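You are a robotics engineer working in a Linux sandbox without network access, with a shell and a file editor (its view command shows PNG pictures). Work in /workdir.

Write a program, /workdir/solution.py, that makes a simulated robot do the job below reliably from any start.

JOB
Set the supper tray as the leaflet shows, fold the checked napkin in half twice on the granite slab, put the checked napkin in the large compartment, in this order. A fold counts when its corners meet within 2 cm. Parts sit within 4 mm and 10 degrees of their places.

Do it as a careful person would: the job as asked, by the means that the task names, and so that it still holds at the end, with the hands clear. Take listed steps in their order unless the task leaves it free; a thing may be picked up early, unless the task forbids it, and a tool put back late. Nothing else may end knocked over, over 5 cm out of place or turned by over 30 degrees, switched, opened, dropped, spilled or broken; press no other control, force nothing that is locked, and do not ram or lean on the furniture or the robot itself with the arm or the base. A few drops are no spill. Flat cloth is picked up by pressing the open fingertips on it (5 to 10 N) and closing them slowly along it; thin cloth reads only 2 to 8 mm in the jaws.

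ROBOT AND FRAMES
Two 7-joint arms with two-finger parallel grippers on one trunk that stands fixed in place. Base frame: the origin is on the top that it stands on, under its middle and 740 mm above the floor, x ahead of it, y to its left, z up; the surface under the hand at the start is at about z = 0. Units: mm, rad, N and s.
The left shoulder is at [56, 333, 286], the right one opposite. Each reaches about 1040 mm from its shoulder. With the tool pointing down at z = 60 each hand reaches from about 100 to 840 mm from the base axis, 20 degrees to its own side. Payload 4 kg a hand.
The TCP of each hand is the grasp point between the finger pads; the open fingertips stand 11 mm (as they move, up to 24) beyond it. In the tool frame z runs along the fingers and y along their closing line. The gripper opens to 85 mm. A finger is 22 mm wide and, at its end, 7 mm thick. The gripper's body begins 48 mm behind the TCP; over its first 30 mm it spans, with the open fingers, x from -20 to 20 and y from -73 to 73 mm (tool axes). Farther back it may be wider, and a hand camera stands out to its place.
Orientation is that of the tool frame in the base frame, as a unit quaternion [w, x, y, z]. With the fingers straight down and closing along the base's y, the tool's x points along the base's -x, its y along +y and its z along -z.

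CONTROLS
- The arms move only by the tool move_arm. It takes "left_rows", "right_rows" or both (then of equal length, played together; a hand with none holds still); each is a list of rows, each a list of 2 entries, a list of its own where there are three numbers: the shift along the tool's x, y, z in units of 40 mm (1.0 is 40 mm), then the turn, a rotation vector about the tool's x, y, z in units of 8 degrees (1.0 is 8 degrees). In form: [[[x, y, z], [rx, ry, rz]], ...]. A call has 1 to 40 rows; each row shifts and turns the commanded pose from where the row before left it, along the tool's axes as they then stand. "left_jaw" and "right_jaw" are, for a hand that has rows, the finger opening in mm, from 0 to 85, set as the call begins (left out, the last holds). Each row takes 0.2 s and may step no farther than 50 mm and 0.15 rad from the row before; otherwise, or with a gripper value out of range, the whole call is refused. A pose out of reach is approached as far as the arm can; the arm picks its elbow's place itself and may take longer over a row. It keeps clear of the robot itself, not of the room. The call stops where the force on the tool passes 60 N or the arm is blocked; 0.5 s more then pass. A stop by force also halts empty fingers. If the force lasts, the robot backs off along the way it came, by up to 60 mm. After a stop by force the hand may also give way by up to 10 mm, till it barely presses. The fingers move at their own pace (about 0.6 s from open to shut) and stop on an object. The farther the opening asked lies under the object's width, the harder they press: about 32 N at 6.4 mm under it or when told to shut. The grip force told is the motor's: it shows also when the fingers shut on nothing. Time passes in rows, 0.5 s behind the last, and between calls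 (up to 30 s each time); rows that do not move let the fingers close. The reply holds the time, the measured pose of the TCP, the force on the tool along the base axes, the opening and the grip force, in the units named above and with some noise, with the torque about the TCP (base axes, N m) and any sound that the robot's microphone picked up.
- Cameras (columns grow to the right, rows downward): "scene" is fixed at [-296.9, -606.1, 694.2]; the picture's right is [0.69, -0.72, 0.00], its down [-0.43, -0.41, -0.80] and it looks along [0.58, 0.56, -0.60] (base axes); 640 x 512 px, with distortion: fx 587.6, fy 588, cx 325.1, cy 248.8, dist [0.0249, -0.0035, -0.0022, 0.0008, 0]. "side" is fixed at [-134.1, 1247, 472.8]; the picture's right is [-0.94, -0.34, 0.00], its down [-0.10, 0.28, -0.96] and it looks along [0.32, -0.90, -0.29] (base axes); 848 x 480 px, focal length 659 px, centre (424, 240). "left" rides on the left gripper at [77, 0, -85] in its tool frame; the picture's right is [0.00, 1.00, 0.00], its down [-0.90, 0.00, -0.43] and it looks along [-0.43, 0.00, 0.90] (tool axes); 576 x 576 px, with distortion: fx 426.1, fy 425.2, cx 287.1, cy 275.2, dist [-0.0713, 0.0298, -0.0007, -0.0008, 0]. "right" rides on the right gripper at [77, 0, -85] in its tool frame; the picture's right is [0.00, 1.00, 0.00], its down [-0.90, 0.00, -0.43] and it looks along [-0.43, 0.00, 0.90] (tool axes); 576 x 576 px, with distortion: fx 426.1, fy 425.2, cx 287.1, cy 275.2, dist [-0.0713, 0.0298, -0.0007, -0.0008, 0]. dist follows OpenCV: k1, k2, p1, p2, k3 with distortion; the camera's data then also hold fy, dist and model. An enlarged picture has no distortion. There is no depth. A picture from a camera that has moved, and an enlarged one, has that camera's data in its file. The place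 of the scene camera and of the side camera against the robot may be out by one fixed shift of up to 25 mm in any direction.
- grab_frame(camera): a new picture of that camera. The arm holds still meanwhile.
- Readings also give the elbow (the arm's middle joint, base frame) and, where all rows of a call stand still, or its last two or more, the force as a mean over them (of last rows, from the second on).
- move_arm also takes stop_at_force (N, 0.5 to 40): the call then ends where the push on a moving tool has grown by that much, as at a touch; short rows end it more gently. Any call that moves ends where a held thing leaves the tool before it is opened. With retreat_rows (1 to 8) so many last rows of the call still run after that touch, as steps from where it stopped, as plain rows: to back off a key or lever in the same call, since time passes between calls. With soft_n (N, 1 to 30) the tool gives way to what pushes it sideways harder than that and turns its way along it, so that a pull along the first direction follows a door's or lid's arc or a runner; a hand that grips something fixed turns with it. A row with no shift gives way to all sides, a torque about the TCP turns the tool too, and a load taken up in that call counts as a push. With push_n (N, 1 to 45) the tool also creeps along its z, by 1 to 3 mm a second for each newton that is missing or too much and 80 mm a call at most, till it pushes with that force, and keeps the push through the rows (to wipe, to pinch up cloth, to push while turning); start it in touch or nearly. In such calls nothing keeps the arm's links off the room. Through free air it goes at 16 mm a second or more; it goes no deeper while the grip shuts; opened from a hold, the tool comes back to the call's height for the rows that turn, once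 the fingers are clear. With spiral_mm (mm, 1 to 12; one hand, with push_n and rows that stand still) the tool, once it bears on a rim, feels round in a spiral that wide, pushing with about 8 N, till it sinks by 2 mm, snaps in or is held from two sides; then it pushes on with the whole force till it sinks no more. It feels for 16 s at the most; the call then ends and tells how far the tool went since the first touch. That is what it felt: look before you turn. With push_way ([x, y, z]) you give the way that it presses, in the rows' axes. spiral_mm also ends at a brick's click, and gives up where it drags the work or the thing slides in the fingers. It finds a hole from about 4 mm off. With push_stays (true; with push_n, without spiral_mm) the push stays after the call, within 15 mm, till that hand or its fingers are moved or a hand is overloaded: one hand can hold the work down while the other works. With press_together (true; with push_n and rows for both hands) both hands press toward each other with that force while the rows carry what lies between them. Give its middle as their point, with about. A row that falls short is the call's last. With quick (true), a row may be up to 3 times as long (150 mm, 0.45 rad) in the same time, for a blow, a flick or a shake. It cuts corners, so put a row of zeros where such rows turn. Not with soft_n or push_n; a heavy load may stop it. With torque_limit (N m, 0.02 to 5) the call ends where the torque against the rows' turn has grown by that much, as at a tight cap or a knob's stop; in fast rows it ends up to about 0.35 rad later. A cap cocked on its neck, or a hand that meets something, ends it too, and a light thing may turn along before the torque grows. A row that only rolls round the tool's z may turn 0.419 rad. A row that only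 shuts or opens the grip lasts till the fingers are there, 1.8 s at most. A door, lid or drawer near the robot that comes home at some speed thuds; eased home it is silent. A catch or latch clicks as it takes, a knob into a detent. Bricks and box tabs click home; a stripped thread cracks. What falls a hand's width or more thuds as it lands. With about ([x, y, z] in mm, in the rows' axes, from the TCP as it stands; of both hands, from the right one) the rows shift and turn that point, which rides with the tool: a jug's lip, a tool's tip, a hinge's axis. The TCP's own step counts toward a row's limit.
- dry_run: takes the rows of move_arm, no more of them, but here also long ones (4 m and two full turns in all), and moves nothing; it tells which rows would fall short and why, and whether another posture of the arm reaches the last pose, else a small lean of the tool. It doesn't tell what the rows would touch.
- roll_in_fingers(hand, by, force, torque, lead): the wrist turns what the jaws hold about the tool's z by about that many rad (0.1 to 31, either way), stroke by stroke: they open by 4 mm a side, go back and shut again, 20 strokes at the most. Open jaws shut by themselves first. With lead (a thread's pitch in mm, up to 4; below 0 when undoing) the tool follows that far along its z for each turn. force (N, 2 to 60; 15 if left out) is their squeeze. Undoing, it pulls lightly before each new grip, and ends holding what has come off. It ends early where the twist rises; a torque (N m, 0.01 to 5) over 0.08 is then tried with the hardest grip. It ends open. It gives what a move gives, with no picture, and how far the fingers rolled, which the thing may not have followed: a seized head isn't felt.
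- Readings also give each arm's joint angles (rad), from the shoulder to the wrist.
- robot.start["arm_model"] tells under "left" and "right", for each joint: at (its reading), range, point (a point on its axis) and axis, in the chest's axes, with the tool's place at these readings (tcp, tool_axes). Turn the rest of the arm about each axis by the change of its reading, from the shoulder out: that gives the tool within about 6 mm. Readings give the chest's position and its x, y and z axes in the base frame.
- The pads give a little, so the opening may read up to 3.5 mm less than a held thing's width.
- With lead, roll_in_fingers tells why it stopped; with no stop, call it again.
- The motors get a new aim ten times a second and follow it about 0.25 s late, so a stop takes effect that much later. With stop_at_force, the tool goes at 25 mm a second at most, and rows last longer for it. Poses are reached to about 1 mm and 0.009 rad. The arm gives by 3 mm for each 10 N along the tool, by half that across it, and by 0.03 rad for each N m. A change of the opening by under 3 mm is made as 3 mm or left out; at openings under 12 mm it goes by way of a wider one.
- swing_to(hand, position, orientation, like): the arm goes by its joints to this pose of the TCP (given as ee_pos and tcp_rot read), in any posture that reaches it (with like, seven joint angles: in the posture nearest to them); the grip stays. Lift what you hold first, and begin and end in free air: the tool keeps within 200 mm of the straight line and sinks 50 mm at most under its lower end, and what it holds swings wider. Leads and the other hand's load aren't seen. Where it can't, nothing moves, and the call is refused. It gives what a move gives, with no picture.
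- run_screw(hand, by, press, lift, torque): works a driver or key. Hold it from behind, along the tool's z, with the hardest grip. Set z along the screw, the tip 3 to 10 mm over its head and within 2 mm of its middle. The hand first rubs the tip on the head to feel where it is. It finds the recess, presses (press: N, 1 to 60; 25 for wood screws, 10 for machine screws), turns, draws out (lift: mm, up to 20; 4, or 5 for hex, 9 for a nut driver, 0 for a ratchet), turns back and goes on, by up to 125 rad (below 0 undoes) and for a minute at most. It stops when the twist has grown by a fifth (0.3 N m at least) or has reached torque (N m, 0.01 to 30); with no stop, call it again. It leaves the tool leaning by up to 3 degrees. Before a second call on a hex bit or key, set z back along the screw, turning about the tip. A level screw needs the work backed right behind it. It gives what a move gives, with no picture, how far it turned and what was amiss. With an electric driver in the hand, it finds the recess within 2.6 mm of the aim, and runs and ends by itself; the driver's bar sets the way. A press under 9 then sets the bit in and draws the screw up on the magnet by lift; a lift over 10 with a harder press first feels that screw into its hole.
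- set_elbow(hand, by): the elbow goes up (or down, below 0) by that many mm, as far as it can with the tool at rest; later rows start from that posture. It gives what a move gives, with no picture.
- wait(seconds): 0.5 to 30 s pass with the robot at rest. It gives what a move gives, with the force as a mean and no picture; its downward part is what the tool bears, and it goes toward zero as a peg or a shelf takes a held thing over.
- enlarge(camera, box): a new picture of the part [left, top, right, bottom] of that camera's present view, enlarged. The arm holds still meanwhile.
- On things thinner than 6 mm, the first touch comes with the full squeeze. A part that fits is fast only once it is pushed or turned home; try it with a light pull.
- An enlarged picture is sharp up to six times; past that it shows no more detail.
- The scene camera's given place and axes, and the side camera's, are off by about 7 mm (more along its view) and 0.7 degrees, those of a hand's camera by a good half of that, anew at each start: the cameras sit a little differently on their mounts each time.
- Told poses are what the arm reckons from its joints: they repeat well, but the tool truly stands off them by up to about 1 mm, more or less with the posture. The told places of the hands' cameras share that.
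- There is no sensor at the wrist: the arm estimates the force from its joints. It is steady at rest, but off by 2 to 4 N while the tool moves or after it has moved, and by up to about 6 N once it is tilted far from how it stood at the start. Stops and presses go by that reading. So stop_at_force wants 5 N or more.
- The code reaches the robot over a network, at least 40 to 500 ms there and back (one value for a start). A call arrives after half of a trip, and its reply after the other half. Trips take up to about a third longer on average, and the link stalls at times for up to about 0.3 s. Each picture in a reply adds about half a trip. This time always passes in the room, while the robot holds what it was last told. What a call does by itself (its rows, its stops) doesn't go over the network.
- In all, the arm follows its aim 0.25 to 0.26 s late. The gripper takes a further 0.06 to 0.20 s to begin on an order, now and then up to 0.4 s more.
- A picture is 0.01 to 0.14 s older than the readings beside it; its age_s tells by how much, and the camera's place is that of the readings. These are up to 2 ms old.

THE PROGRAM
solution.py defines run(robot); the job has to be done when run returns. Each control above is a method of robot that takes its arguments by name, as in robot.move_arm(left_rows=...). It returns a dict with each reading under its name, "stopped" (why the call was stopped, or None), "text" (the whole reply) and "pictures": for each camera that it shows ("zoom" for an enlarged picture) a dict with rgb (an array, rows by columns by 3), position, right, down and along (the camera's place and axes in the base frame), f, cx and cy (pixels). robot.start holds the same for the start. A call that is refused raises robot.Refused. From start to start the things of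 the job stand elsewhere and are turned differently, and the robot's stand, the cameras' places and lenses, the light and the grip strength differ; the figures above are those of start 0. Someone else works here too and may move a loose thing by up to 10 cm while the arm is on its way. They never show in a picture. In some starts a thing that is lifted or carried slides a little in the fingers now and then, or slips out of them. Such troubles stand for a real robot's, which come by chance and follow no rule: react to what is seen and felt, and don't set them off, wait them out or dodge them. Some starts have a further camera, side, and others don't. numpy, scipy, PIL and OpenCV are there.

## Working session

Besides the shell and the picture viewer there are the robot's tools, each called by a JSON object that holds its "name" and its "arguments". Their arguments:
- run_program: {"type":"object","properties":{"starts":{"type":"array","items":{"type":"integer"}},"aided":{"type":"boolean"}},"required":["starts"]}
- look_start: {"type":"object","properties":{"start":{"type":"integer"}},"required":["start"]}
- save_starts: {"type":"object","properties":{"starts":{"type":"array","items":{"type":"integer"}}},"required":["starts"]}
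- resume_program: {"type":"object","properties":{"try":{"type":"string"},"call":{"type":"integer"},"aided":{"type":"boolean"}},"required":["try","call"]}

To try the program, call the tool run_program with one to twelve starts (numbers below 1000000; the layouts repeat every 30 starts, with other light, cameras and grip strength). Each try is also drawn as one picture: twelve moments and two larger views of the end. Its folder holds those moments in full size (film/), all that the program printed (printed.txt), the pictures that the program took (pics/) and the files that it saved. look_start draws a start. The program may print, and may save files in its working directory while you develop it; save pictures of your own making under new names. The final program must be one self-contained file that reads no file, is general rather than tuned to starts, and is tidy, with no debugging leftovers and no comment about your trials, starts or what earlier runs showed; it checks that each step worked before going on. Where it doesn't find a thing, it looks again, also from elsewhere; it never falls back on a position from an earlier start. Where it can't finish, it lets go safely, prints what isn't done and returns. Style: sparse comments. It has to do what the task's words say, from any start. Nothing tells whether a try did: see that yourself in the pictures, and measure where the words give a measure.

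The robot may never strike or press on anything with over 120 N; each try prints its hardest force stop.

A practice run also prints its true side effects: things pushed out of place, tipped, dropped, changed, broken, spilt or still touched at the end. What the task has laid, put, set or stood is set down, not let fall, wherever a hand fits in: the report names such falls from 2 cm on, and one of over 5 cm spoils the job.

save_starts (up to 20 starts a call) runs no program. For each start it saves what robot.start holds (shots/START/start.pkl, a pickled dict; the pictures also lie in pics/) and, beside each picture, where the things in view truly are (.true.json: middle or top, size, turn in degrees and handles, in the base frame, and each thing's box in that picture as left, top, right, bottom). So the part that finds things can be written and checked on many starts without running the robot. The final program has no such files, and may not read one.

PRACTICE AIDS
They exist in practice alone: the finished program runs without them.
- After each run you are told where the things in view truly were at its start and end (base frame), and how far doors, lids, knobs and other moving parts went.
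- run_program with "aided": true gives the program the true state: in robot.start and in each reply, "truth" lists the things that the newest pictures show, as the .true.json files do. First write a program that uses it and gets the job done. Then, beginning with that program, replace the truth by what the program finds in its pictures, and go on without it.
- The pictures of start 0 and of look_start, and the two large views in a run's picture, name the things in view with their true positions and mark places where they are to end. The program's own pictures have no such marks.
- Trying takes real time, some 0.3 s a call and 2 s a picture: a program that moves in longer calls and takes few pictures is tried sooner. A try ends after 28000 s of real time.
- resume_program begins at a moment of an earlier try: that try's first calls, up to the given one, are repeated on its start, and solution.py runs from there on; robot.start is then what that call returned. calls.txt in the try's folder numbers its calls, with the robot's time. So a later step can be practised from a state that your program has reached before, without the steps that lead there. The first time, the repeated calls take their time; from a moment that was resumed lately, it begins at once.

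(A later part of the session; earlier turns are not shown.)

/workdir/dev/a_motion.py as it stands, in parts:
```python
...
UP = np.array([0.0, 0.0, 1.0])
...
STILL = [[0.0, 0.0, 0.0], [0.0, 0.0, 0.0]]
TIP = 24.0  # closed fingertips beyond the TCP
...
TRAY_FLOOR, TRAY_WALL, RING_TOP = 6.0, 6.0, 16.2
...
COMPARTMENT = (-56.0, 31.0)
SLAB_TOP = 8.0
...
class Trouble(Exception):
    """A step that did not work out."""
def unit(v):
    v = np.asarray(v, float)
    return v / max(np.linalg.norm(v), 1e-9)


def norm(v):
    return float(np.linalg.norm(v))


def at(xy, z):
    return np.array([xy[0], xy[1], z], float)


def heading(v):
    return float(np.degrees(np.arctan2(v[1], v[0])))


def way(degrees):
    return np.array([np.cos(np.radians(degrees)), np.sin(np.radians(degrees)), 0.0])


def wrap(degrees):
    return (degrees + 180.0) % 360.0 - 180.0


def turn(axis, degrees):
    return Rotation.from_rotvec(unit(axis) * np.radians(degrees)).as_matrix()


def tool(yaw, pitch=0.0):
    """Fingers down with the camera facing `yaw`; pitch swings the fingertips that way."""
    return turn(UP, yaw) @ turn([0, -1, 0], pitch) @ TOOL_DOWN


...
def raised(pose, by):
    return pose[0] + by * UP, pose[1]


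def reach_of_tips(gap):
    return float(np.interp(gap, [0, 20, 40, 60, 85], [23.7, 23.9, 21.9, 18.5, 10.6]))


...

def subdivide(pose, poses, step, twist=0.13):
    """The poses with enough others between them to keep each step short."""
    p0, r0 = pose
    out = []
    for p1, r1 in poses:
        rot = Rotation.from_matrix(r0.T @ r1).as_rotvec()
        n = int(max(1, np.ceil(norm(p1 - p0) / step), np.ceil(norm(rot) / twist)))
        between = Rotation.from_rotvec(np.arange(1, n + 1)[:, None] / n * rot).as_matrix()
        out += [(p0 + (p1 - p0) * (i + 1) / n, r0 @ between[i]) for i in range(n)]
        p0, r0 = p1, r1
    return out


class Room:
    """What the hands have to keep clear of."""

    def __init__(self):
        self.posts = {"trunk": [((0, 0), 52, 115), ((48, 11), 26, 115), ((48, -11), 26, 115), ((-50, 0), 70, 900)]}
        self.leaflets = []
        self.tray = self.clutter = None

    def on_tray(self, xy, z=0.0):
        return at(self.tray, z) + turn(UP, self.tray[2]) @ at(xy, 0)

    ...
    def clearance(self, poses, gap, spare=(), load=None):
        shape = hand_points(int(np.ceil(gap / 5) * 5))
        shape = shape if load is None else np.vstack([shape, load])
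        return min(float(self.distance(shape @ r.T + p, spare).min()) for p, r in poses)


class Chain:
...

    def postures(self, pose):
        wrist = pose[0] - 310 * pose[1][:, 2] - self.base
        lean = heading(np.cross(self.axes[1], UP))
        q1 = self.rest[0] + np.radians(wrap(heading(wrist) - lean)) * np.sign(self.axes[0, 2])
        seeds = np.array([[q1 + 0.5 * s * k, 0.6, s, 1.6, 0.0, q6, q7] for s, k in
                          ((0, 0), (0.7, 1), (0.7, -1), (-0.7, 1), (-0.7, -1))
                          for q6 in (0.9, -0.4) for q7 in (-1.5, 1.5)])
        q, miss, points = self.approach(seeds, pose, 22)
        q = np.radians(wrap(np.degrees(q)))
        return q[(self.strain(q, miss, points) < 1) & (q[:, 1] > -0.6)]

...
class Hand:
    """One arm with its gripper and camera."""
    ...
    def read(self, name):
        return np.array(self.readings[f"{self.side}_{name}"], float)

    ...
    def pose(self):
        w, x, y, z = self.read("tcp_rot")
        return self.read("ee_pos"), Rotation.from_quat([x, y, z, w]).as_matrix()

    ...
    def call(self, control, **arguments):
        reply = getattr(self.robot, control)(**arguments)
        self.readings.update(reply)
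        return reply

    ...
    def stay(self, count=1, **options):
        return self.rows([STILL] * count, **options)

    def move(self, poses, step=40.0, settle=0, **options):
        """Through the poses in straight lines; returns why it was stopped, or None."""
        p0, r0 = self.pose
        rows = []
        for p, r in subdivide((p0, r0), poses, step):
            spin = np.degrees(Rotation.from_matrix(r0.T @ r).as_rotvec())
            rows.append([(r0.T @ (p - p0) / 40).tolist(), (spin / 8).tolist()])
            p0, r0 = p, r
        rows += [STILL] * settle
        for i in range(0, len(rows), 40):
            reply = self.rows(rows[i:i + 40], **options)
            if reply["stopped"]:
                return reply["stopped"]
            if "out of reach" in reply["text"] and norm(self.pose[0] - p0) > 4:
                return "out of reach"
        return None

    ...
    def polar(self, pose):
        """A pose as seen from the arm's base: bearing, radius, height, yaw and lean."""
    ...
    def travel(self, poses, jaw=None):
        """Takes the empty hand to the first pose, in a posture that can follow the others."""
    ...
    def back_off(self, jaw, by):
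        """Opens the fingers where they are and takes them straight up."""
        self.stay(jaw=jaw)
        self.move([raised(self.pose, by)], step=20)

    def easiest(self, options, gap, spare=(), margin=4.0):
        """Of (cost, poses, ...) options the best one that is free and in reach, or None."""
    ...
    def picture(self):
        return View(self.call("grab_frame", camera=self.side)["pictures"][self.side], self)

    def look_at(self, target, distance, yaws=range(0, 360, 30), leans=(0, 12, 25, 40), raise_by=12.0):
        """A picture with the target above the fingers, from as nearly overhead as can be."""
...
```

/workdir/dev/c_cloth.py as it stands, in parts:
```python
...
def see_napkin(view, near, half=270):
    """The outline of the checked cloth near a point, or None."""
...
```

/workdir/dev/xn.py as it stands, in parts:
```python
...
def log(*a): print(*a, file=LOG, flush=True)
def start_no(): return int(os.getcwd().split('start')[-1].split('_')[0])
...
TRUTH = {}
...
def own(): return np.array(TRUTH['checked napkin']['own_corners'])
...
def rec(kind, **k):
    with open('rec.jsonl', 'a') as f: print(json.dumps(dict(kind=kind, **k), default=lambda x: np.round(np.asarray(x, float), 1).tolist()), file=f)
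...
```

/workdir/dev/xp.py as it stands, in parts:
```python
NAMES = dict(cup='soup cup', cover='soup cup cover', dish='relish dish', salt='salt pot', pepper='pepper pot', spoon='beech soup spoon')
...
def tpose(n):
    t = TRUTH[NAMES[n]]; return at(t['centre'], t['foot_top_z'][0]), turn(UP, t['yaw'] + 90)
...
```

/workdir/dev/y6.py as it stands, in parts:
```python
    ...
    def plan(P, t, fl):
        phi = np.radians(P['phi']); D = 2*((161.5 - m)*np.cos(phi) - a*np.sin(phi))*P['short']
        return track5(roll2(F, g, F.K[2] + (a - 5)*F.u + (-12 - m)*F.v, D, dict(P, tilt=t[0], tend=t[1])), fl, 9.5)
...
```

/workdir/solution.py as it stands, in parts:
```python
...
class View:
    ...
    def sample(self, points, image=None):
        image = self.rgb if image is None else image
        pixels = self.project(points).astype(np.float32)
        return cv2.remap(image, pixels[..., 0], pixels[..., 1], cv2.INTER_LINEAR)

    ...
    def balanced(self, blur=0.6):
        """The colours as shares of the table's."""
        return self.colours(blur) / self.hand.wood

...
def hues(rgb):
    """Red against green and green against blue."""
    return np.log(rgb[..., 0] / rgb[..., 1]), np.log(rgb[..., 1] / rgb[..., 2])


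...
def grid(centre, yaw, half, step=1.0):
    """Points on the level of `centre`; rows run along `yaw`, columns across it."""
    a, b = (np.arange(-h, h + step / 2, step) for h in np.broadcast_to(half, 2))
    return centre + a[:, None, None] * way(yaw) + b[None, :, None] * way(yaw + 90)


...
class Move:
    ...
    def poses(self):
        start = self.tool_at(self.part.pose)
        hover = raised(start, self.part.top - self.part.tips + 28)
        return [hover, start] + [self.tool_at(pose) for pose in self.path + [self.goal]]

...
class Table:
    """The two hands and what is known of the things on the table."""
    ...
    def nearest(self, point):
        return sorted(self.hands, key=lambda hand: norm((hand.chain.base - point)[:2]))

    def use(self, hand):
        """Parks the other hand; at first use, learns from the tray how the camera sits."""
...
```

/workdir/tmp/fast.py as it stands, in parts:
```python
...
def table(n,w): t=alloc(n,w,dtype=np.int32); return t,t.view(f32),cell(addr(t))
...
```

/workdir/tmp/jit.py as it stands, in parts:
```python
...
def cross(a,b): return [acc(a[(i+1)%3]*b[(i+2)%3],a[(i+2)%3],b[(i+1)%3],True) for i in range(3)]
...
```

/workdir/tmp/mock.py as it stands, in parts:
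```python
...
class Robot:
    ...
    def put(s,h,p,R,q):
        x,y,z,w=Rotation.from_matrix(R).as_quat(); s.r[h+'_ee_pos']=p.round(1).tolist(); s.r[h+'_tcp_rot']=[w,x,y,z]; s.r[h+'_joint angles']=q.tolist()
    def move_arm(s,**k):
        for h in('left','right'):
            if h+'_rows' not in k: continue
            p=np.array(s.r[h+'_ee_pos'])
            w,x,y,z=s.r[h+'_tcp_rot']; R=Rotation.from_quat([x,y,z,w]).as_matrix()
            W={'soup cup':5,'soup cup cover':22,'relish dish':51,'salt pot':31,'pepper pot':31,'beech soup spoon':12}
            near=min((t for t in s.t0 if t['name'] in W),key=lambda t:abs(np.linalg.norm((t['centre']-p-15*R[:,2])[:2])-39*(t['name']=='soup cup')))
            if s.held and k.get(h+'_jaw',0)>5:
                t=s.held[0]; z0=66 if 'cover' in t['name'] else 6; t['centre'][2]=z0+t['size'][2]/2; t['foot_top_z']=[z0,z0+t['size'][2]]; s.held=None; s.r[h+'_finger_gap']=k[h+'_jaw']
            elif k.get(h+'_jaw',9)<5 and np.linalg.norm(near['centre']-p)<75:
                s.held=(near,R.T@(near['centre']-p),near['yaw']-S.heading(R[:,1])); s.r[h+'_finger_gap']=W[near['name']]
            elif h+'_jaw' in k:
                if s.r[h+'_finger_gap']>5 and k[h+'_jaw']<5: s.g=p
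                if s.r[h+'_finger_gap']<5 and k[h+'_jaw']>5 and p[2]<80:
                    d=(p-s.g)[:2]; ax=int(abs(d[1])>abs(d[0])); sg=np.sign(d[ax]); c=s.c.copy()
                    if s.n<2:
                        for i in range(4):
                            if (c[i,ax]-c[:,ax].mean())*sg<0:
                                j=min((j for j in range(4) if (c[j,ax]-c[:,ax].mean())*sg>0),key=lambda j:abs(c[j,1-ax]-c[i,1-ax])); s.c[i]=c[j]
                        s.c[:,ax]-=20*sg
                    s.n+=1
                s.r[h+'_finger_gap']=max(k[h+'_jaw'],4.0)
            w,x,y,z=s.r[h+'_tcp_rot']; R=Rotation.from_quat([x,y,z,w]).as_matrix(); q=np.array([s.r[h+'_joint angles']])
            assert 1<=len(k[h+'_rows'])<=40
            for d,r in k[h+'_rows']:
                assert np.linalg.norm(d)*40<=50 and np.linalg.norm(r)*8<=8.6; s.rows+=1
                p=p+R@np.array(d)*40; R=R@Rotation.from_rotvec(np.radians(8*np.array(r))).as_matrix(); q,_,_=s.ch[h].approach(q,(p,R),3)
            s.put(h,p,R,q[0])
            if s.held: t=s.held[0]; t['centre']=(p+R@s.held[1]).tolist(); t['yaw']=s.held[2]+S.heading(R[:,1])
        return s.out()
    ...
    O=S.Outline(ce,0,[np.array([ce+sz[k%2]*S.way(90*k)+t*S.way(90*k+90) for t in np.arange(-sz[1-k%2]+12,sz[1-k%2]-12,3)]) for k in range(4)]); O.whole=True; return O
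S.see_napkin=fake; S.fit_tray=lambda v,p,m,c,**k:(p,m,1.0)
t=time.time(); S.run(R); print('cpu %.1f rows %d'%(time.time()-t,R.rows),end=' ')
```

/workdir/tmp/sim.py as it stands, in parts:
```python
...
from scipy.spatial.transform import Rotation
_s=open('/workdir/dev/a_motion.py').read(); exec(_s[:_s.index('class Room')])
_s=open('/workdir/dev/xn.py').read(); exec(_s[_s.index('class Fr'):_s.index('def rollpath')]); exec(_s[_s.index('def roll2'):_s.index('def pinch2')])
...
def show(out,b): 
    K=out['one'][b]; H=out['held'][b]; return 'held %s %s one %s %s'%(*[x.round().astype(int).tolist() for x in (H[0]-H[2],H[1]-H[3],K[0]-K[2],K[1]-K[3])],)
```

```bash
cd /workdir; python - <<'E'
s=open('dev/a_motion.py').read()
s=s.replace('''class Room:''','''def rows_through(pose, poses):
    rows = []
    for (p0, r0), (p, r) in zip([pose] + poses, poses):
        spin = np.degrees(Rotation.from_matrix(r0.T @ r).as_rotvec())
        rows.append([(r0.T @ (p - p0) / 40).tolist(), (spin / 8).tolist()])
    return rows


class Room:''',1)
s=s.replace('''        p0, r0 = self.pose
        rows = []
        for p, r in subdivide((p0, r0), poses, step):
            spin = np.degrees(Rotation.from_matrix(r0.T @ r).as_rotvec())
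            rows.append([(r0.T @ (p - p0) / 40).tolist(), (spin / 8).tolist()])
            p0, r0 = p, r
        rows += [STILL] * settle
''','''        rows = rows_through(self.pose, subdivide(self.pose, poses, step, twist)) + [STILL] * settle
''').replace("def move(self, poses, step=40.0, settle=0, **options):","def move(self, poses, step=40.0, settle=0, twist=0.13, **options):").replace("norm(self.pose[0] - p0) > 4:","norm(self.pose[0] - poses[-1][0]) > 4:")
s=s.replace('''    def postures(self, pose):''','''    def eased(self, pose):
        """The pose, leant about the fingertips no more than the arm's length asks for."""
        tip, back = pose[0] + TIP * pose[1][:, 2], -pose[1][:, 2]
        home, length = self.shoulder - tip, 310 + TIP
        span = np.clip(norm(length * back - home), 255, 702)
        wanted = np.arccos(np.clip((home @ home + length ** 2 - span ** 2) / (2 * length * norm(home)), -1, 1))
        r = turn(np.cross(home, back), np.degrees(wanted - np.arccos(unit(home) @ back))) @ pose[1]
        return tip - TIP * r[:, 2], r

    def postures(self, pose):''')
open('dev/a_motion.py','w').write(s)
E
cat >> dev/c_cloth.py <<'E'


def see_rim(view, near, inward, reach):
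    """The slab's edge within `reach` of a guess, as a point and the way in; None if it doesn't show."""
    band = grid(at(near, SLAB_TOP), heading(-inward), (reach, 180))
    free = view.sample(band, view.free) > 0
    red, yellow = hues(view.sample(band, view.balanced(0.8)) + 1e-3)
    vote = np.clip(np.hypot(red, yellow) / 0.26 - 1, -1, 1) * free
    found = np.argmax(ndimage.uniform_filter1d(np.cumsum(vote, axis=0), 9, axis=1), axis=0) + 0.5
    along = np.arange(len(found)) - 180
    seen = (found > 2) & (found < 2 * reach - 2) & free[np.minimum(found.astype(int) + 4, 2 * reach), along + 180]
    lines = np.array(list(product(np.arange(-0.1, 0.1, 0.005), range(2 * reach))))
    close = (np.abs(lines[:, :1] * along + lines[:, 1:] - found) < 1.5) & seen
    close = close[np.argmax(close.sum(axis=1))]
    if close.sum() < 70:
        return None
    slope, middle = np.polyfit(along[close], found[close], 1)
    return at(near, 0) + (reach - middle) * inward, way(heading(inward) - np.degrees(slope))
E
cat > dev/g_napkin.py <<'E'


CLOTH = SLAB_TOP + 1.5
LOW = ("table", "clutter")
TUNE = dict(a=74, phi=24, short=.96, du=69, dv=-65, h=20, quick=0, step=25, a2=30, top2=70, tilt2=30, back2=52, theta=42, want=10.5, back=15, depth=26, spare=10, h2=55)


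def tips_at(point, facing, flip, tilt=0.0):
    """Shut fingertips at a point, closing along `facing`; with a tilt the wrist goes ahead that way."""
    r = turn(way(facing + 90), tilt) @ tool(facing + flip)
    return point - TIP * r[:, 2], r


def together(hands, paths=None, step=25.0, **options):
    """Moves the hands through their poses side by side, or holds them still for some rows."""
    rows = [[] for _ in hands]
    for ends in zip(*([hand.pose] + path for hand, path in zip(hands, paths))), :
        pass


def move_together(hands, paths, step, **options):
    starts, rows = [hand.pose for hand in hands], [[] for _ in hands]
    for ends in zip(*paths):
        count = max(len(subdivide(a, [b], step, 0.39 if options.get("quick") else 0.13)) for a, b in zip(starts, ends))
        for own_rows, a, b in zip(rows, starts, ends):
            own_rows += rows_through(a, between(a, b, count))
        starts = ends
    for i in range(0, len(rows[0]), 40):
        stop = hands[0].call("move_arm", **{f"{hand.side}_rows": r[i:i + 40] for hand, r in zip(hands, rows)}, **options)["stopped"]
        if stop:
            return stop
    return None


def stay_together(hands, count, jaw=None, **options):
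    for hand in hands:
        options[f"{hand.side}_rows"] = [STILL] * count
        if jaw is not None:
            options[f"{hand.side}_jaw"] = float(jaw)
    hands[0].call("move_arm", **options)


def pinch_up(hands, poses, jaw):
    """Presses the open fingertips on the cloth and shuts them along it."""
    move_together(hands, [[raised(pose, TIP - reach_of_tips(jaw) + 2)] for pose in poses], 20)
    stay_together(hands, 3, push_n=7)
    stay_together(hands, 2, jaw=0, push_n=7)


def let_go(hands, jaw=22):
    stay_together(hands, 1, jaw=jaw)
    move_together(hands, [[(p + 8 * UP - 12 * r[:, 2], r), (p + 70 * UP - 25 * r[:, 2], r)]
                          for p, r in (hand.pose for hand in hands)], 25)


class Napkin:
    """Folds the napkin and lays it in the tray."""

    def __init__(self, table):
        self.table, self.room = table, table.room
        self.outline = self.view = None
        self.rims = []

    def look(self, hand, near, distance, z):
        self.table.use(hand)
        for turned, farther in ((0, 0), (45, 70), (0, 140)):
            with suppress(Trouble):
                self.view = hand.look_at(at(near, z), distance + farther, self.room.tray[2] + turned + np.arange(0, 360, 90))
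                self.outline = see_napkin(self.view, at(near, z))
                if self.outline and self.outline.whole:
                    return self.outline
                near = self.outline.centre if self.outline else near
        raise Trouble("the napkin wasn't seen whole")

    def corner(self, *ways):
        return at(max(self.outline.corners, key=lambda corner: corner @ sum(ways)), 0)

    def edge(self, near, inward):
        return at(self.outline.edge(near, inward), 0)

    def rim(self, inward):
        """The slab's edge from which `inward` leads onto it."""
        point, inward = max(self.rims, key=lambda rim: rim[1] @ inward)
        return see_rim(self.view, point, inward, 12) or (point, inward)

    def survey(self, hand):
        centre = self.look(hand, self.table.slab, 520, CLOTH).centre
        ways = [way(self.room.tray[2] + 90 * k) for k in range(4)]
        self.rims = [see_rim(self.view, centre - 195 * inward, inward, 32) for inward in ways]
        if None in self.rims:
            raise Trouble("the slab's edges weren't seen")

    def drag(self, hand, point, shift, along):
        """Draws the cloth along with two fingertips that stand in line with `along`."""
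        tip, options = reach_of_tips(80), []
        for flip in (90, -90):
            r = tool(heading(along) + flip)
            path = [(at(p, CLOTH + tip + z), r) for p, z in ((point, 45), (point, 3), (point + shift, 0), (point + shift, 45))]
            options.append((abs(hand.polar(path[0])[3] - hand.polar(hand.pose)[3]) / 900, path))
        best = hand.easiest(options, 80, LOW)
        if best is None:
            raise Trouble("the napkin is out of reach")
        hand.travel(best[1], jaw=80)
        hand.move(best[1][1:2], step=25)
        hand.stay(3, push_n=5)
        hand.move([(hand.pose[0] + shift, hand.pose[1])], step=8, settle=1, push_n=5)
        hand.move([raised(hand.pose, 45)], step=25)

    def plan_pair(self, ahead):
        """Each hand takes a corner straight across."""
        plans = []
        left = np.cross(UP, ahead) * np.sign(ahead[0])
        for hand, aside in zip(sorted(self.table.hands, key=lambda hand: hand.side), (left, -left)):
            start, end = self.corner(aside, -ahead), self.corner(aside, ahead)
            across = unit(self.corner(-aside, -ahead) - start)
            grip = self.edge(start + TUNE['a2'] * across, ahead) + 18 * ahead
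            end = end + TUNE['a2'] * unit(self.corner(-aside, ahead) - end) - TUNE['back2'] * ahead
            top, tilt = TUNE['top2'], TUNE['tilt2']
            marks = [(0, 50, 0), (0, 0, 0), (0.06, 0.4 * top, 0.3 * tilt), (0.22, 0.85 * top, 0.7 * tilt), (0.5, top, tilt), (0.78, 0.7 * top, tilt), (0.93, 0.4 * top, tilt), (1, 12, tilt)]
            paths = [[hand.chain.eased(tips_at(at(grip + s * (end - grip), CLOTH + z), heading(ahead), flip, t)) for s, z, t in marks] for flip in (90, -90)]
            best = hand.easiest([(0.2 * (path[0][1][:, 0] @ aside < 0), path) for path in paths], 36, LOW)
            if best is None or best[1][1][1][2, 2] > -0.999:
                return None
            plans.append((hand, best[1]))
        return plans

    def plan_single(self, hand, ahead, aside):
        """One hand peels the cloth off toward the other corner, so that it turns over too, and swings it square."""
        start, target = self.corner(-aside, -ahead), self.corner(-aside, ahead)
        aside = unit(self.corner(aside, -ahead) - start + self.corner(aside, ahead) - target)
        sign = np.sign(np.cross(ahead, aside)[2])
        ahead = sign * np.cross(aside, UP)
        a, phi, h = TUNE['a'], TUNE['phi'], TUNE['h']
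        grip = self.edge(start + a * aside, ahead) + 18 * ahead
        end = target + (TUNE['du'] + a - 74) * aside + (TUNE['dv'] + 28 - (grip - start) @ ahead) * ahead - grip
        peel = 2 * TUNE['short'] * ((141.5 - (grip - start) @ ahead) * np.cos(np.radians(phi)) - a * np.sin(np.radians(phi)))
        last = sign * wrap(heading(end) - heading(ahead))
        marks = [(0, 0, 50, 0, 0), (0, 0, 0, 0, 0), (13, 0, 27, 0.6 * phi, 23), (40, phi / 2, 45, 1.4 * phi, 38), (peel, phi, h + 10, 2 * phi, 38)]
        marks += [(peel + s * (norm(end) - peel), phi + s * (last - phi), h if s < 1 else 12, 2 * phi - s * (2 * phi + 15), min(38, 75 - 45 * s)) for s in np.arange(1, 7) / 6]
        paths = [[hand.chain.eased(tips_at(at(grip + far * way(heading(ahead) + sign * bearing), CLOTH + z), heading(ahead) + sign * yaw, flip, tilt))
                  for far, bearing, z, yaw, tilt in marks] for flip in (90, -90)]
        best = hand.easiest([(0.2 * (path[0][1][:, 0] @ aside > 0), path) for path in paths], 36, LOW)
        return best and [(hand, best[1])]

    def carry_over(self, plans, **options):
        hands, paths = zip(*plans)
        for hand, path in plans:
            hand.travel(path, jaw=36)
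        pinch_up(hands, [path[1] for path in paths], 36)
        self.note('shut', hands)
        stop = move_together(hands, [path[2:] for path in paths], **options)
        self.note('held', hands, stop=stop)
        let_go(hands)

    def note(self, *a, **k):
        pass

    def first_fold(self):
        hand = self.table.nearest(self.table.slab)[0]
        self.survey(hand)
        far, out = way(self.room.tray[2]), way(self.room.tray[2] + (90 if hand.side == "left" else -90))
        far = way(self.outline.yaw + 90 * np.round(wrap(heading(far) - self.outline.yaw) / 90))
        plans = self.plan_pair(-far)
        self.ahead, self.onward = (-far, -out) if plans else (out, far)
        if 'ahead' in TUNE: plans, self.ahead = None, -out
        plans = plans or self.plan_single(hand, self.ahead, far if 'ahead' in TUNE else -far)
        if not plans:
            raise Trouble("the napkin is out of reach")
        self.carry_over(plans, step=TUNE['step'], **(dict(quick=True) if TUNE['quick'] else {}))
        self.look(hand, self.outline.centre + 60 * self.ahead, 470, CLOTH + 2.5)

    def second_fold(self):
        hand = self.table.nearest(self.table.slab)[0]
        rim, inward = self.rim(self.onward)
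        aside = np.cross(UP, inward)
        for _ in range(4):
            grip = self.edge((self.corner(-inward, aside) + self.corner(-inward, -aside)) / 2, inward)
            hang = (rim - grip) @ inward
            if abs(hang - TUNE['want']) < 2:
                break
            self.drag(hand, grip + 48 * inward, (hang - TUNE['want']) * inward, aside)
            self.look(hand, grip + 125 * inward, 470, CLOTH + 1.5)
            rim, inward = self.rim(inward)
        start, target = self.corner(-inward, self.ahead), self.corner(inward, self.ahead)
        ahead = unit(target - start)
        foot = grip + hang * inward
        end = foot + ((target - foot) @ ahead - TUNE['back'] - (hang - 10) * 1.5) * ahead
        facing, lean, h = heading(inward), TUNE['theta'], TUNE['h2']
        spin, low = 2 * wrap(heading(ahead) - facing), 7 * np.sin(np.radians(lean)) + 0.5
        options = []
        for flip in (90, -90):
            r = tips_at(foot, facing, flip, -lean)[1]
            lift = 12 * (np.cos(np.radians(lean)) * inward + np.sin(np.radians(lean)) * UP) - reach_of_tips(24) * r[:, 2]
            path = [(at(foot + far * inward, z) + lift, r) for far, z in ((-hang - 9, 60), (-hang - 9, low), (-3, low), (0, low + 9.5), (4, low + 9.5))]
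            tip = path[-1][0] + TIP * r[:, 2]
            path += [hand.chain.eased(tips_at(at(tip + s * (end - tip), CLOTH + 2.5 + z), facing + s * spin, flip, tilt))
                     for s, z, tilt in ((0.1, 0.6 * h, -0.6 * lean), (0.25, h, -0.2 * lean), (0.5, h, 18), (0.75, 0.8 * h, 30), (0.92, 0.5 * h, 30), (1, 12, 30))]
            options.append((0, path))
        best = hand.easiest(options, 24, LOW)
        if best is None:
            raise Trouble("the napkin's end is out of reach")
        path = best[1]
        hand.travel(path, jaw=24)
        self.note('before', [hand], hang=round(hang, 1), rim=rim, inward=inward)
        hand.move(path[1:2], step=15, settle=1)
        hand.move(path[2:5], step=3)
        hand.stay(jaw=0)
        self.note('shut2', [hand])
        stop = hand.move(path[5:], step=25)
        self.note('held2', [hand], stop=stop)
        let_go([hand])
        self.onward = ahead
        self.look(hand, (grip + end) / 2 + 85 * ahead, 380, CLOTH + 6)

    def put_away(self):
        """Takes the folded napkin by its last fold, lets it hang and trails it into the compartment."""
        box, inward, depth = self.room.on_tray(COMPARTMENT), self.onward, TUNE['depth']
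        jaw, length, choices = depth + TUNE['spare'], 160 - depth, []
        grip = self.edge(self.outline.centre, inward) + (depth - jaw / 2) * inward
        for hand in self.table.nearest((box + grip) / 2):
            options = []
            for facing, flip in product(self.room.tray[2] + np.array([90, 0, -90]), (90, -90)):
                end, back = box + (88 - depth) * way(facing), -way(facing)
                path = [tips_at(at(grip + far * inward, z), heading(-inward), flip) for far, z in ((0, 70), (0, 13), (0, 50), (30, 120), (70, length + 50))]
                path += [hand.chain.eased(tips_at(at(end + far * back, z), facing, flip, tilt)) for far, z, tilt in
                         ((length + 90, length + 50, 9), (length + 40, length + 10, 15), (70, 60, 30), (25, 32, 20), (0, 12, 0))]
                options.append((abs(wrap(facing - heading(-inward))) / 400, path, hand, facing))
            best = hand.easiest(options, jaw, LOW + ("tray",))
            if best:
                break
        else:
            raise Trouble("the compartment is out of reach")
        path = best[1]
        self.table.use(hand)
        hand.travel(path, jaw=jaw)
        pinch_up([hand], path[1:2], jaw)
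        self.note('c-shut', [hand], facing=round(best[3]))
        stop = hand.move(path[2:], step=25)
        self.note('c-held', [hand], stop=stop)
        hand.back_off(30, 70)
        self.look(hand, box, 330, TRAY_FLOOR + 7)
E
python - <<'E'
import re
s=open('/workdir/dev/g_napkin.py').read()
s=s[:s.index('def together(')]+s[s.index('def move_together('):]
open('/workdir/dev/g_napkin.py','w').write(s)
s=open('/workdir/dev/a_motion.py').read()
i,j=s.index('def subdivide('),s.index('def rows_through(')
s=s[:i]+'''def between(a, b, count):
    shares = np.arange(1, count + 1)[:, None] / count
    turns = Rotation.from_rotvec(shares * Rotation.from_matrix(a[1].T @ b[1]).as_rotvec()).as_matrix()
    return list(zip(a[0] + shares * (b[0] - a[0]), a[1] @ turns))


def subdivide(pose, poses, step, twist=0.13):
    """The poses with enough others between them to keep each step short."""
    out = []
    for a, b in zip([pose] + poses, poses):
        angle = np.arccos(np.clip((np.sum(a[1] * b[1]) - 1) / 2, -1, 1))
        out += between(a, b, int(max(1, np.ceil(norm(b[0] - a[0]) / step), np.ceil(angle / twist))))
    return out


'''+s[j:]
open('/workdir/dev/a_motion.py','w').write(s)
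E
cat > dev/z0.py <<'E'
def setup2(robot):
    for x in robot.start['truth']: TRUTH[x['name']] = x
    T = Table(robot); T.slab = np.array(TRUTH['granite slab']['top']); tray = T.slab + [-14, 370, 0]; room = T.room
    room.tray = np.array([tray[0], tray[1], -1.0]); room.leaflets = [(at(tray + [193, 46, 0], 0), -1.0), (at(tray + [193, 820, 0], 0), -1.0)]
    for p in T.parts:
        if NAMES[p.name] in TRUTH: T.note(p, tpose(p.name))
    return T
def spread(): return int(round(max(norm((a - b)[:2]) for a, b in combinations(own(), 2))))
ri = lambda x: np.round(x).astype(int).tolist()
def _note(N, tag, hands, **k):
    if 'checked napkin' not in TRUTH: log('LOC', tag, [h.gap for h in hands], k); return
    C = own(); gaps = [h.gap for h in hands]; k = {a: b for a, b in k.items() if b is not None}
    if not hasattr(N, 'order'):
        v = N.ahead; w = N.onward; o = sorted(range(4), key=lambda i: C[i] @ v); mv = sorted(o[:2], key=lambda i: -C[i] @ w); st = sorted(o[2:], key=lambda i: -C[i] @ w); N.order = mv + st; N.vw = np.array([v, w])
    K1, K2, K3, K4 = C[N.order] @ N.vw.T
    if 'rim' in k:
        rim, n = k.pop('rim'), k.pop('inward'); tr = at(TRUTH['granite slab']['top'], 0) - 193*way(-1 + 90*np.round((heading(n) + 1)/90))
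        k.update(rimerr=round((rim - tr) @ n, 1), true=ri((rim - C[N.order][[1, 3]]) @ n))
    if tag == 'c-end': k['off'] = ri((at(TRUTH['checked napkin']['centre'], 0) - N.room.on_tray(COMPARTMENT))[:2]); k['size'] = ri(N.outline.size)
    one = tag in ('shut', 'held', 'one', 'before', 'shut2')
    log('LOC', tag, gaps or '', *(('1-3', ri(K1 - K3), '2-4', ri(K2 - K4)) if one else ('K1', ri(K1 - K3), 'K2', ri(K2 - K3), 'K4', ri(K4 - K3), 'sp', spread())), 'top', int(TRUTH['checked napkin']['top_z']), k or '')
    rec(tag, K=C[N.order], gaps=gaps, **k); N.good = max(norm(K1 - K3), norm(K2 - K4)) < 35
    if tag in ('shut', 'held', 'shut2', 'held2', 'c-shut') and SHOTS:
        for h in hands: TAG[0] = tag; h.picture()
        TAG[0] = ''
SHOTS = True
Napkin.note = _note
_look = Napkin.look
def _look2(N, hand, near, dist, z):
    N.table.use(hand); TAG[0] = {520: 'flat', 380: 'two', 330: 'end'}.get(dist, 'one' if z > 11.5 else 'dragged'); r = _look(N, hand, near, dist, z); TAG[0] = ''; return r
Napkin.look = _look2
def whole(robot, steps=3):
    T = setup2(robot); N = Napkin(T)
    try:
        N.first_fold(); N.note('one', [])
        if not N.good and not os.environ.get('MOCK') or steps < 2: return
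        N.second_fold(); N.note('two', [])
        if spread() > 60 and not os.environ.get('MOCK') or steps < 3: return
        N.put_away(); N.note('c-end', [])
    except Trouble as e: log('LOC trouble', e)
E
cat > dev/z1.py <<'E'
V = [{}, dict(tilt2=0), dict(a2=20, top2=50, depth=32), dict(a2=45, theta=35), dict(top2=100, theta=35, depth=20), dict(theta=30, tilt2=15, depth=32),
     {}, dict(theta=35, quick=1, step=45), dict(quick=1, step=60, depth=32), dict(ahead=1, quick=1, step=45), dict(ahead=1, quick=1, step=80), dict(ahead=1, quick=1, step=60, h=10)]
def run(robot):
    v = V[(start_no()//30) % 12]; TUNE.update(v); log('LOC variant', v); whole(robot, 1 if 'ahead' in v else 3)
E
cat > tmp/build4.sh <<'E'
#!/bin/bash
cd /workdir; cat dev/[a-g]_*.py dev/xn.py dev/xp.py dev/z0.py dev/$1.py > solution.py
E
sed -i 's/assert np.linalg.norm(d)\*40<=50 and np.linalg.norm(r)\*8<=8.6;/assert np.linalg.norm(d)*40<=50*(1+2*k.get("quick",0)) and np.linalg.norm(r)*8<=8.6*(1+2*k.get("quick",0));/; s/^S.see_napkin=fake;/os.environ["MOCK"]="1"; S.see_rim=lambda v,near,n,reach:(S.at([t for t in R.t0 if t["name"]=="granite slab"][0]["top"],0)-193*n,n)\nS.see_napkin=fake;/' tmp/mock.py
bash tmp/build4.sh z1; for s in 8280 8282 8287 8293 8461 8463 8483 8551; do (timeout 250 python tmp/mock.py $s 2>&1 | tail -3; echo $s; grep -E 'LOC (shut|c-shut|trou)' tmp/mk_start$s/log.txt | cut -c5-70 | tr '\n' ';'; echo); done
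```

```text
cpu 2.7 rows 538 8280
shut [4.0, 4.0] 1-3 [-323, -7] 2-4 [-323, -8] top 11 ;trouble the napkin's end is out of reach;
cpu 3.0 rows 460 8282
shut [4.0, 4.0] 1-3 [-323, -8] 2-4 [-323, -7] top 11 ;trouble the napkin's end is out of reach;
cpu 2.3 rows 446 8287
shut [4.0, 4.0] 1-3 [-323, -7] 2-4 [-323, -8] top 11 ;trouble the napkin's end is out of reach;
cpu 2.3 rows 450 8293
shut [4.0, 4.0] 1-3 [-323, -8] 2-4 [-323, -7] top 11 ;trouble the napkin's end is out of reach;
cpu 2.2 rows 452 8461
shut [4.0] 1-3 [-324, 7] 2-4 [-324, 7] top 11 ;shut2 [4.0] 1-3 [0, 0] 2-4 [0, 0] top 11 ;c-shut [4.0] K1 [0, 0] K2 [0, 0] K4 [0, 0] sp 0 top 11 {'facing': ;
cpu 1.7 rows 302 8463
shut [4.0] 1-3 [-323, 7] 2-4 [-324, 7] top 11 ;trouble the napkin's end is out of reach;
cpu 1.5 rows 307 8483
shut [4.0] 1-3 [-324, 7] 2-4 [-323, 7] top 11 ;trouble the napkin's end is out of reach;
cpu 1.2 rows 161 8551
shut [4.0] 1-3 [-324, -7] 2-4 [-324, -7] top 11 ;
```

```bash
cd /workdir; python - <<'E'
s=open('tmp/mock.py').read()
s=s.replace("if s.r[h+'_finger_gap']<5 and k[h+'_jaw']>5 and p[2]<80:","if s.r[h+'_finger_gap']<5 and k[h+'_jaw']>5 and p[2]<80 and (h=='right' or 'right_rows' not in k):")
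s=s.replace("            s.put(h,p,R,q[0])\n","            if k.get('push_n')==5: s.c[:,:2]+=(p-np.array(s.r[h+'_ee_pos']))[:2]\n            s.put(h,p,R,q[0])\n")
open('tmp/mock.py','w').write(s)
E
cat >> dev/z0.py <<'E'
if os.environ.get('DBG'):
    _easiest = Hand.easiest
    def _e(H, options, gap, spare=(), margin=4.0):
        r = _easiest(H, options, gap, spare, margin)
        if r is None and len(options) < 9:
            for o in options: log('LOC dbg', H.side, 'clear', [round(H.room.clearance([p], gap, spare)) for p in o[1]], 'strain', [round(H.chain.plan(o[1][:i + 1], H.joints)[1], 2) for i in range(len(o[1]))], o[1][0][0].round())
        return r
    Hand.easiest = _e
E
bash tmp/build4.sh z1; for s in 8280 8282 8463; do (DBG=1 timeout 250 python tmp/mock.py $s 2>&1 | tail -3; echo $s; grep -E 'LOC (shut|c-shut|trou|dbg)' tmp/mk_start$s/log.txt | cut -c5-220 ; echo); done
```

```text
cpu 1.6 rows 276 8280
shut [4.0, 4.0] 1-3 [-323, -7] 2-4 [-323, -8] top 11 
dbg right clear [115, 115, 120, 120] strain [0.6, 0.96, 0.96, 0.96] [ 301. -344.   67.]
dbg right clear [115, 115, 120, 120] strain [0.74, 1.14, 1.14, 1.14] [ 301. -344.   67.]
trouble the napkin is out of reach

cpu 1.7 rows 228 8282
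shut [4.0, 4.0] 1-3 [-323, -8] 2-4 [-323, -7] top 11 
dbg right clear [119, 119, 114, 114] strain [0.45, 0.81, 0.98, 0.98] [ 301. -274.   67.]
dbg right clear [119, 119, 114, 114] strain [0.62, 0.98, 1.13, 1.13] [ 301. -274.   67.]
trouble the napkin is out of reach

cpu 2.2 rows 359 8463
dbg left clear [28, -4, 31, 56, 31, -26, -45, -50] strain [0.4, 0.51, 0.53, 0.58, 0.61, 0.61, 0.64, 0.65] [ 507. -439.   78.]
dbg left clear [28, 8, 36, 56, 31, -26, -45, -50] strain [0.39, 0.5, 0.5, 0.5, 0.5, 0.5, 0.5, 0.5] [ 507. -439.   78.]
shut [4.0] 1-3 [-323, 7] 2-4 [-324, 7] top 11 
shut2 [4.0] 1-3 [0, 0] 2-4 [0, 0] top 11 
c-shut [4.0] K1 [0, 0] K2 [0, 0] K4 [0, 0] sp 0 top 11 {'facing': 89}
```

```bash
cd /workdir; python - <<'E'
s=open('dev/g_napkin.py').read()
s=s.replace('''            end = end + TUNE['a2'] * unit(self.corner(-aside, ahead) - end) - TUNE['back2'] * ahead
''','''            end = end + TUNE['a2'] * unit(self.corner(-aside, ahead) - end) - (TUNE['back2'] + TUNE['pull']) * ahead
            drawn = grip - TUNE['pull'] * ahead
''').replace("marks = [(0, 50, 0), (0, 0, 0), (0.06,","marks = [(0.06,").replace('''            paths = [[hand.chain.eased(tips_at(at(grip + s * (end - grip), CLOTH + z), heading(ahead), flip, t)) for s, z, t in marks] for flip in (90, -90)]
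''','''            marks = [(grip, 50, 0), (grip, 0, 0), (grip, 5, 0), (drawn, 5, 0)] + [(drawn + s * (end - drawn), z, t) for s, z, t in marks]
            paths = [[hand.chain.eased(tips_at(at(p, CLOTH + z), heading(ahead), flip, t)) for p, z, t in marks] for flip in (90, -90)]
            if paths[0][1][1][2, 2] > -0.999:
                return None
''').replace("if best is None or best[1][1][1][2, 2] > -0.999:","if best is None:").replace("TUNE = dict(","TUNE = dict(pull=40, ")
open('dev/g_napkin.py','w').write(s)
s=open('tmp/mock.py').read()
s=s.replace("s.c[:,ax]-=20*sg","s.c[:,ax]-=(58 if 'left_rows' in k and 'right_rows' in k else 20)*sg")
open('tmp/mock.py','w').write(s)
E
bash tmp/build4.sh z1; for s in 8280 8282 8287 8293 8461 8483; do (DBG=1 timeout 250 python tmp/mock.py $s 2>&1 | tail -3; echo $s; grep -E 'LOC (c-shut|trou|dbg)' tmp/mk_start$s/log.txt | cut -c5-220 ; echo); done
```

```text
cpu 2.6 rows 477 8280
c-shut [4.0] K1 [0, 0] K2 [0, 0] K4 [0, 0] sp 0 top 11 {'facing': -91}

cpu 2.7 rows 513 8282
c-shut [4.0] K1 [0, 0] K2 [0, 0] K4 [0, 0] sp 0 top 11 {'facing': -91}

cpu 2.7 rows 512 8287
c-shut [4.0] K1 [0, 0] K2 [0, 0] K4 [0, 0] sp 0 top 11 {'facing': -91}

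cpu 2.5 rows 416 8293
c-shut [4.0] K1 [0, 0] K2 [0, 0] K4 [0, 0] sp 0 top 11 {'facing': -91}

cpu 1.7 rows 350 8461
c-shut [4.0] K1 [0, 0] K2 [0, 0] K4 [0, 0] sp 0 top 11 {'facing': -91}

cpu 2.0 rows 360 8483
c-shut [4.0] K1 [0, 0] K2 [0, 0] K4 [0, 0] sp 0 top 11 {'facing': 89}
```

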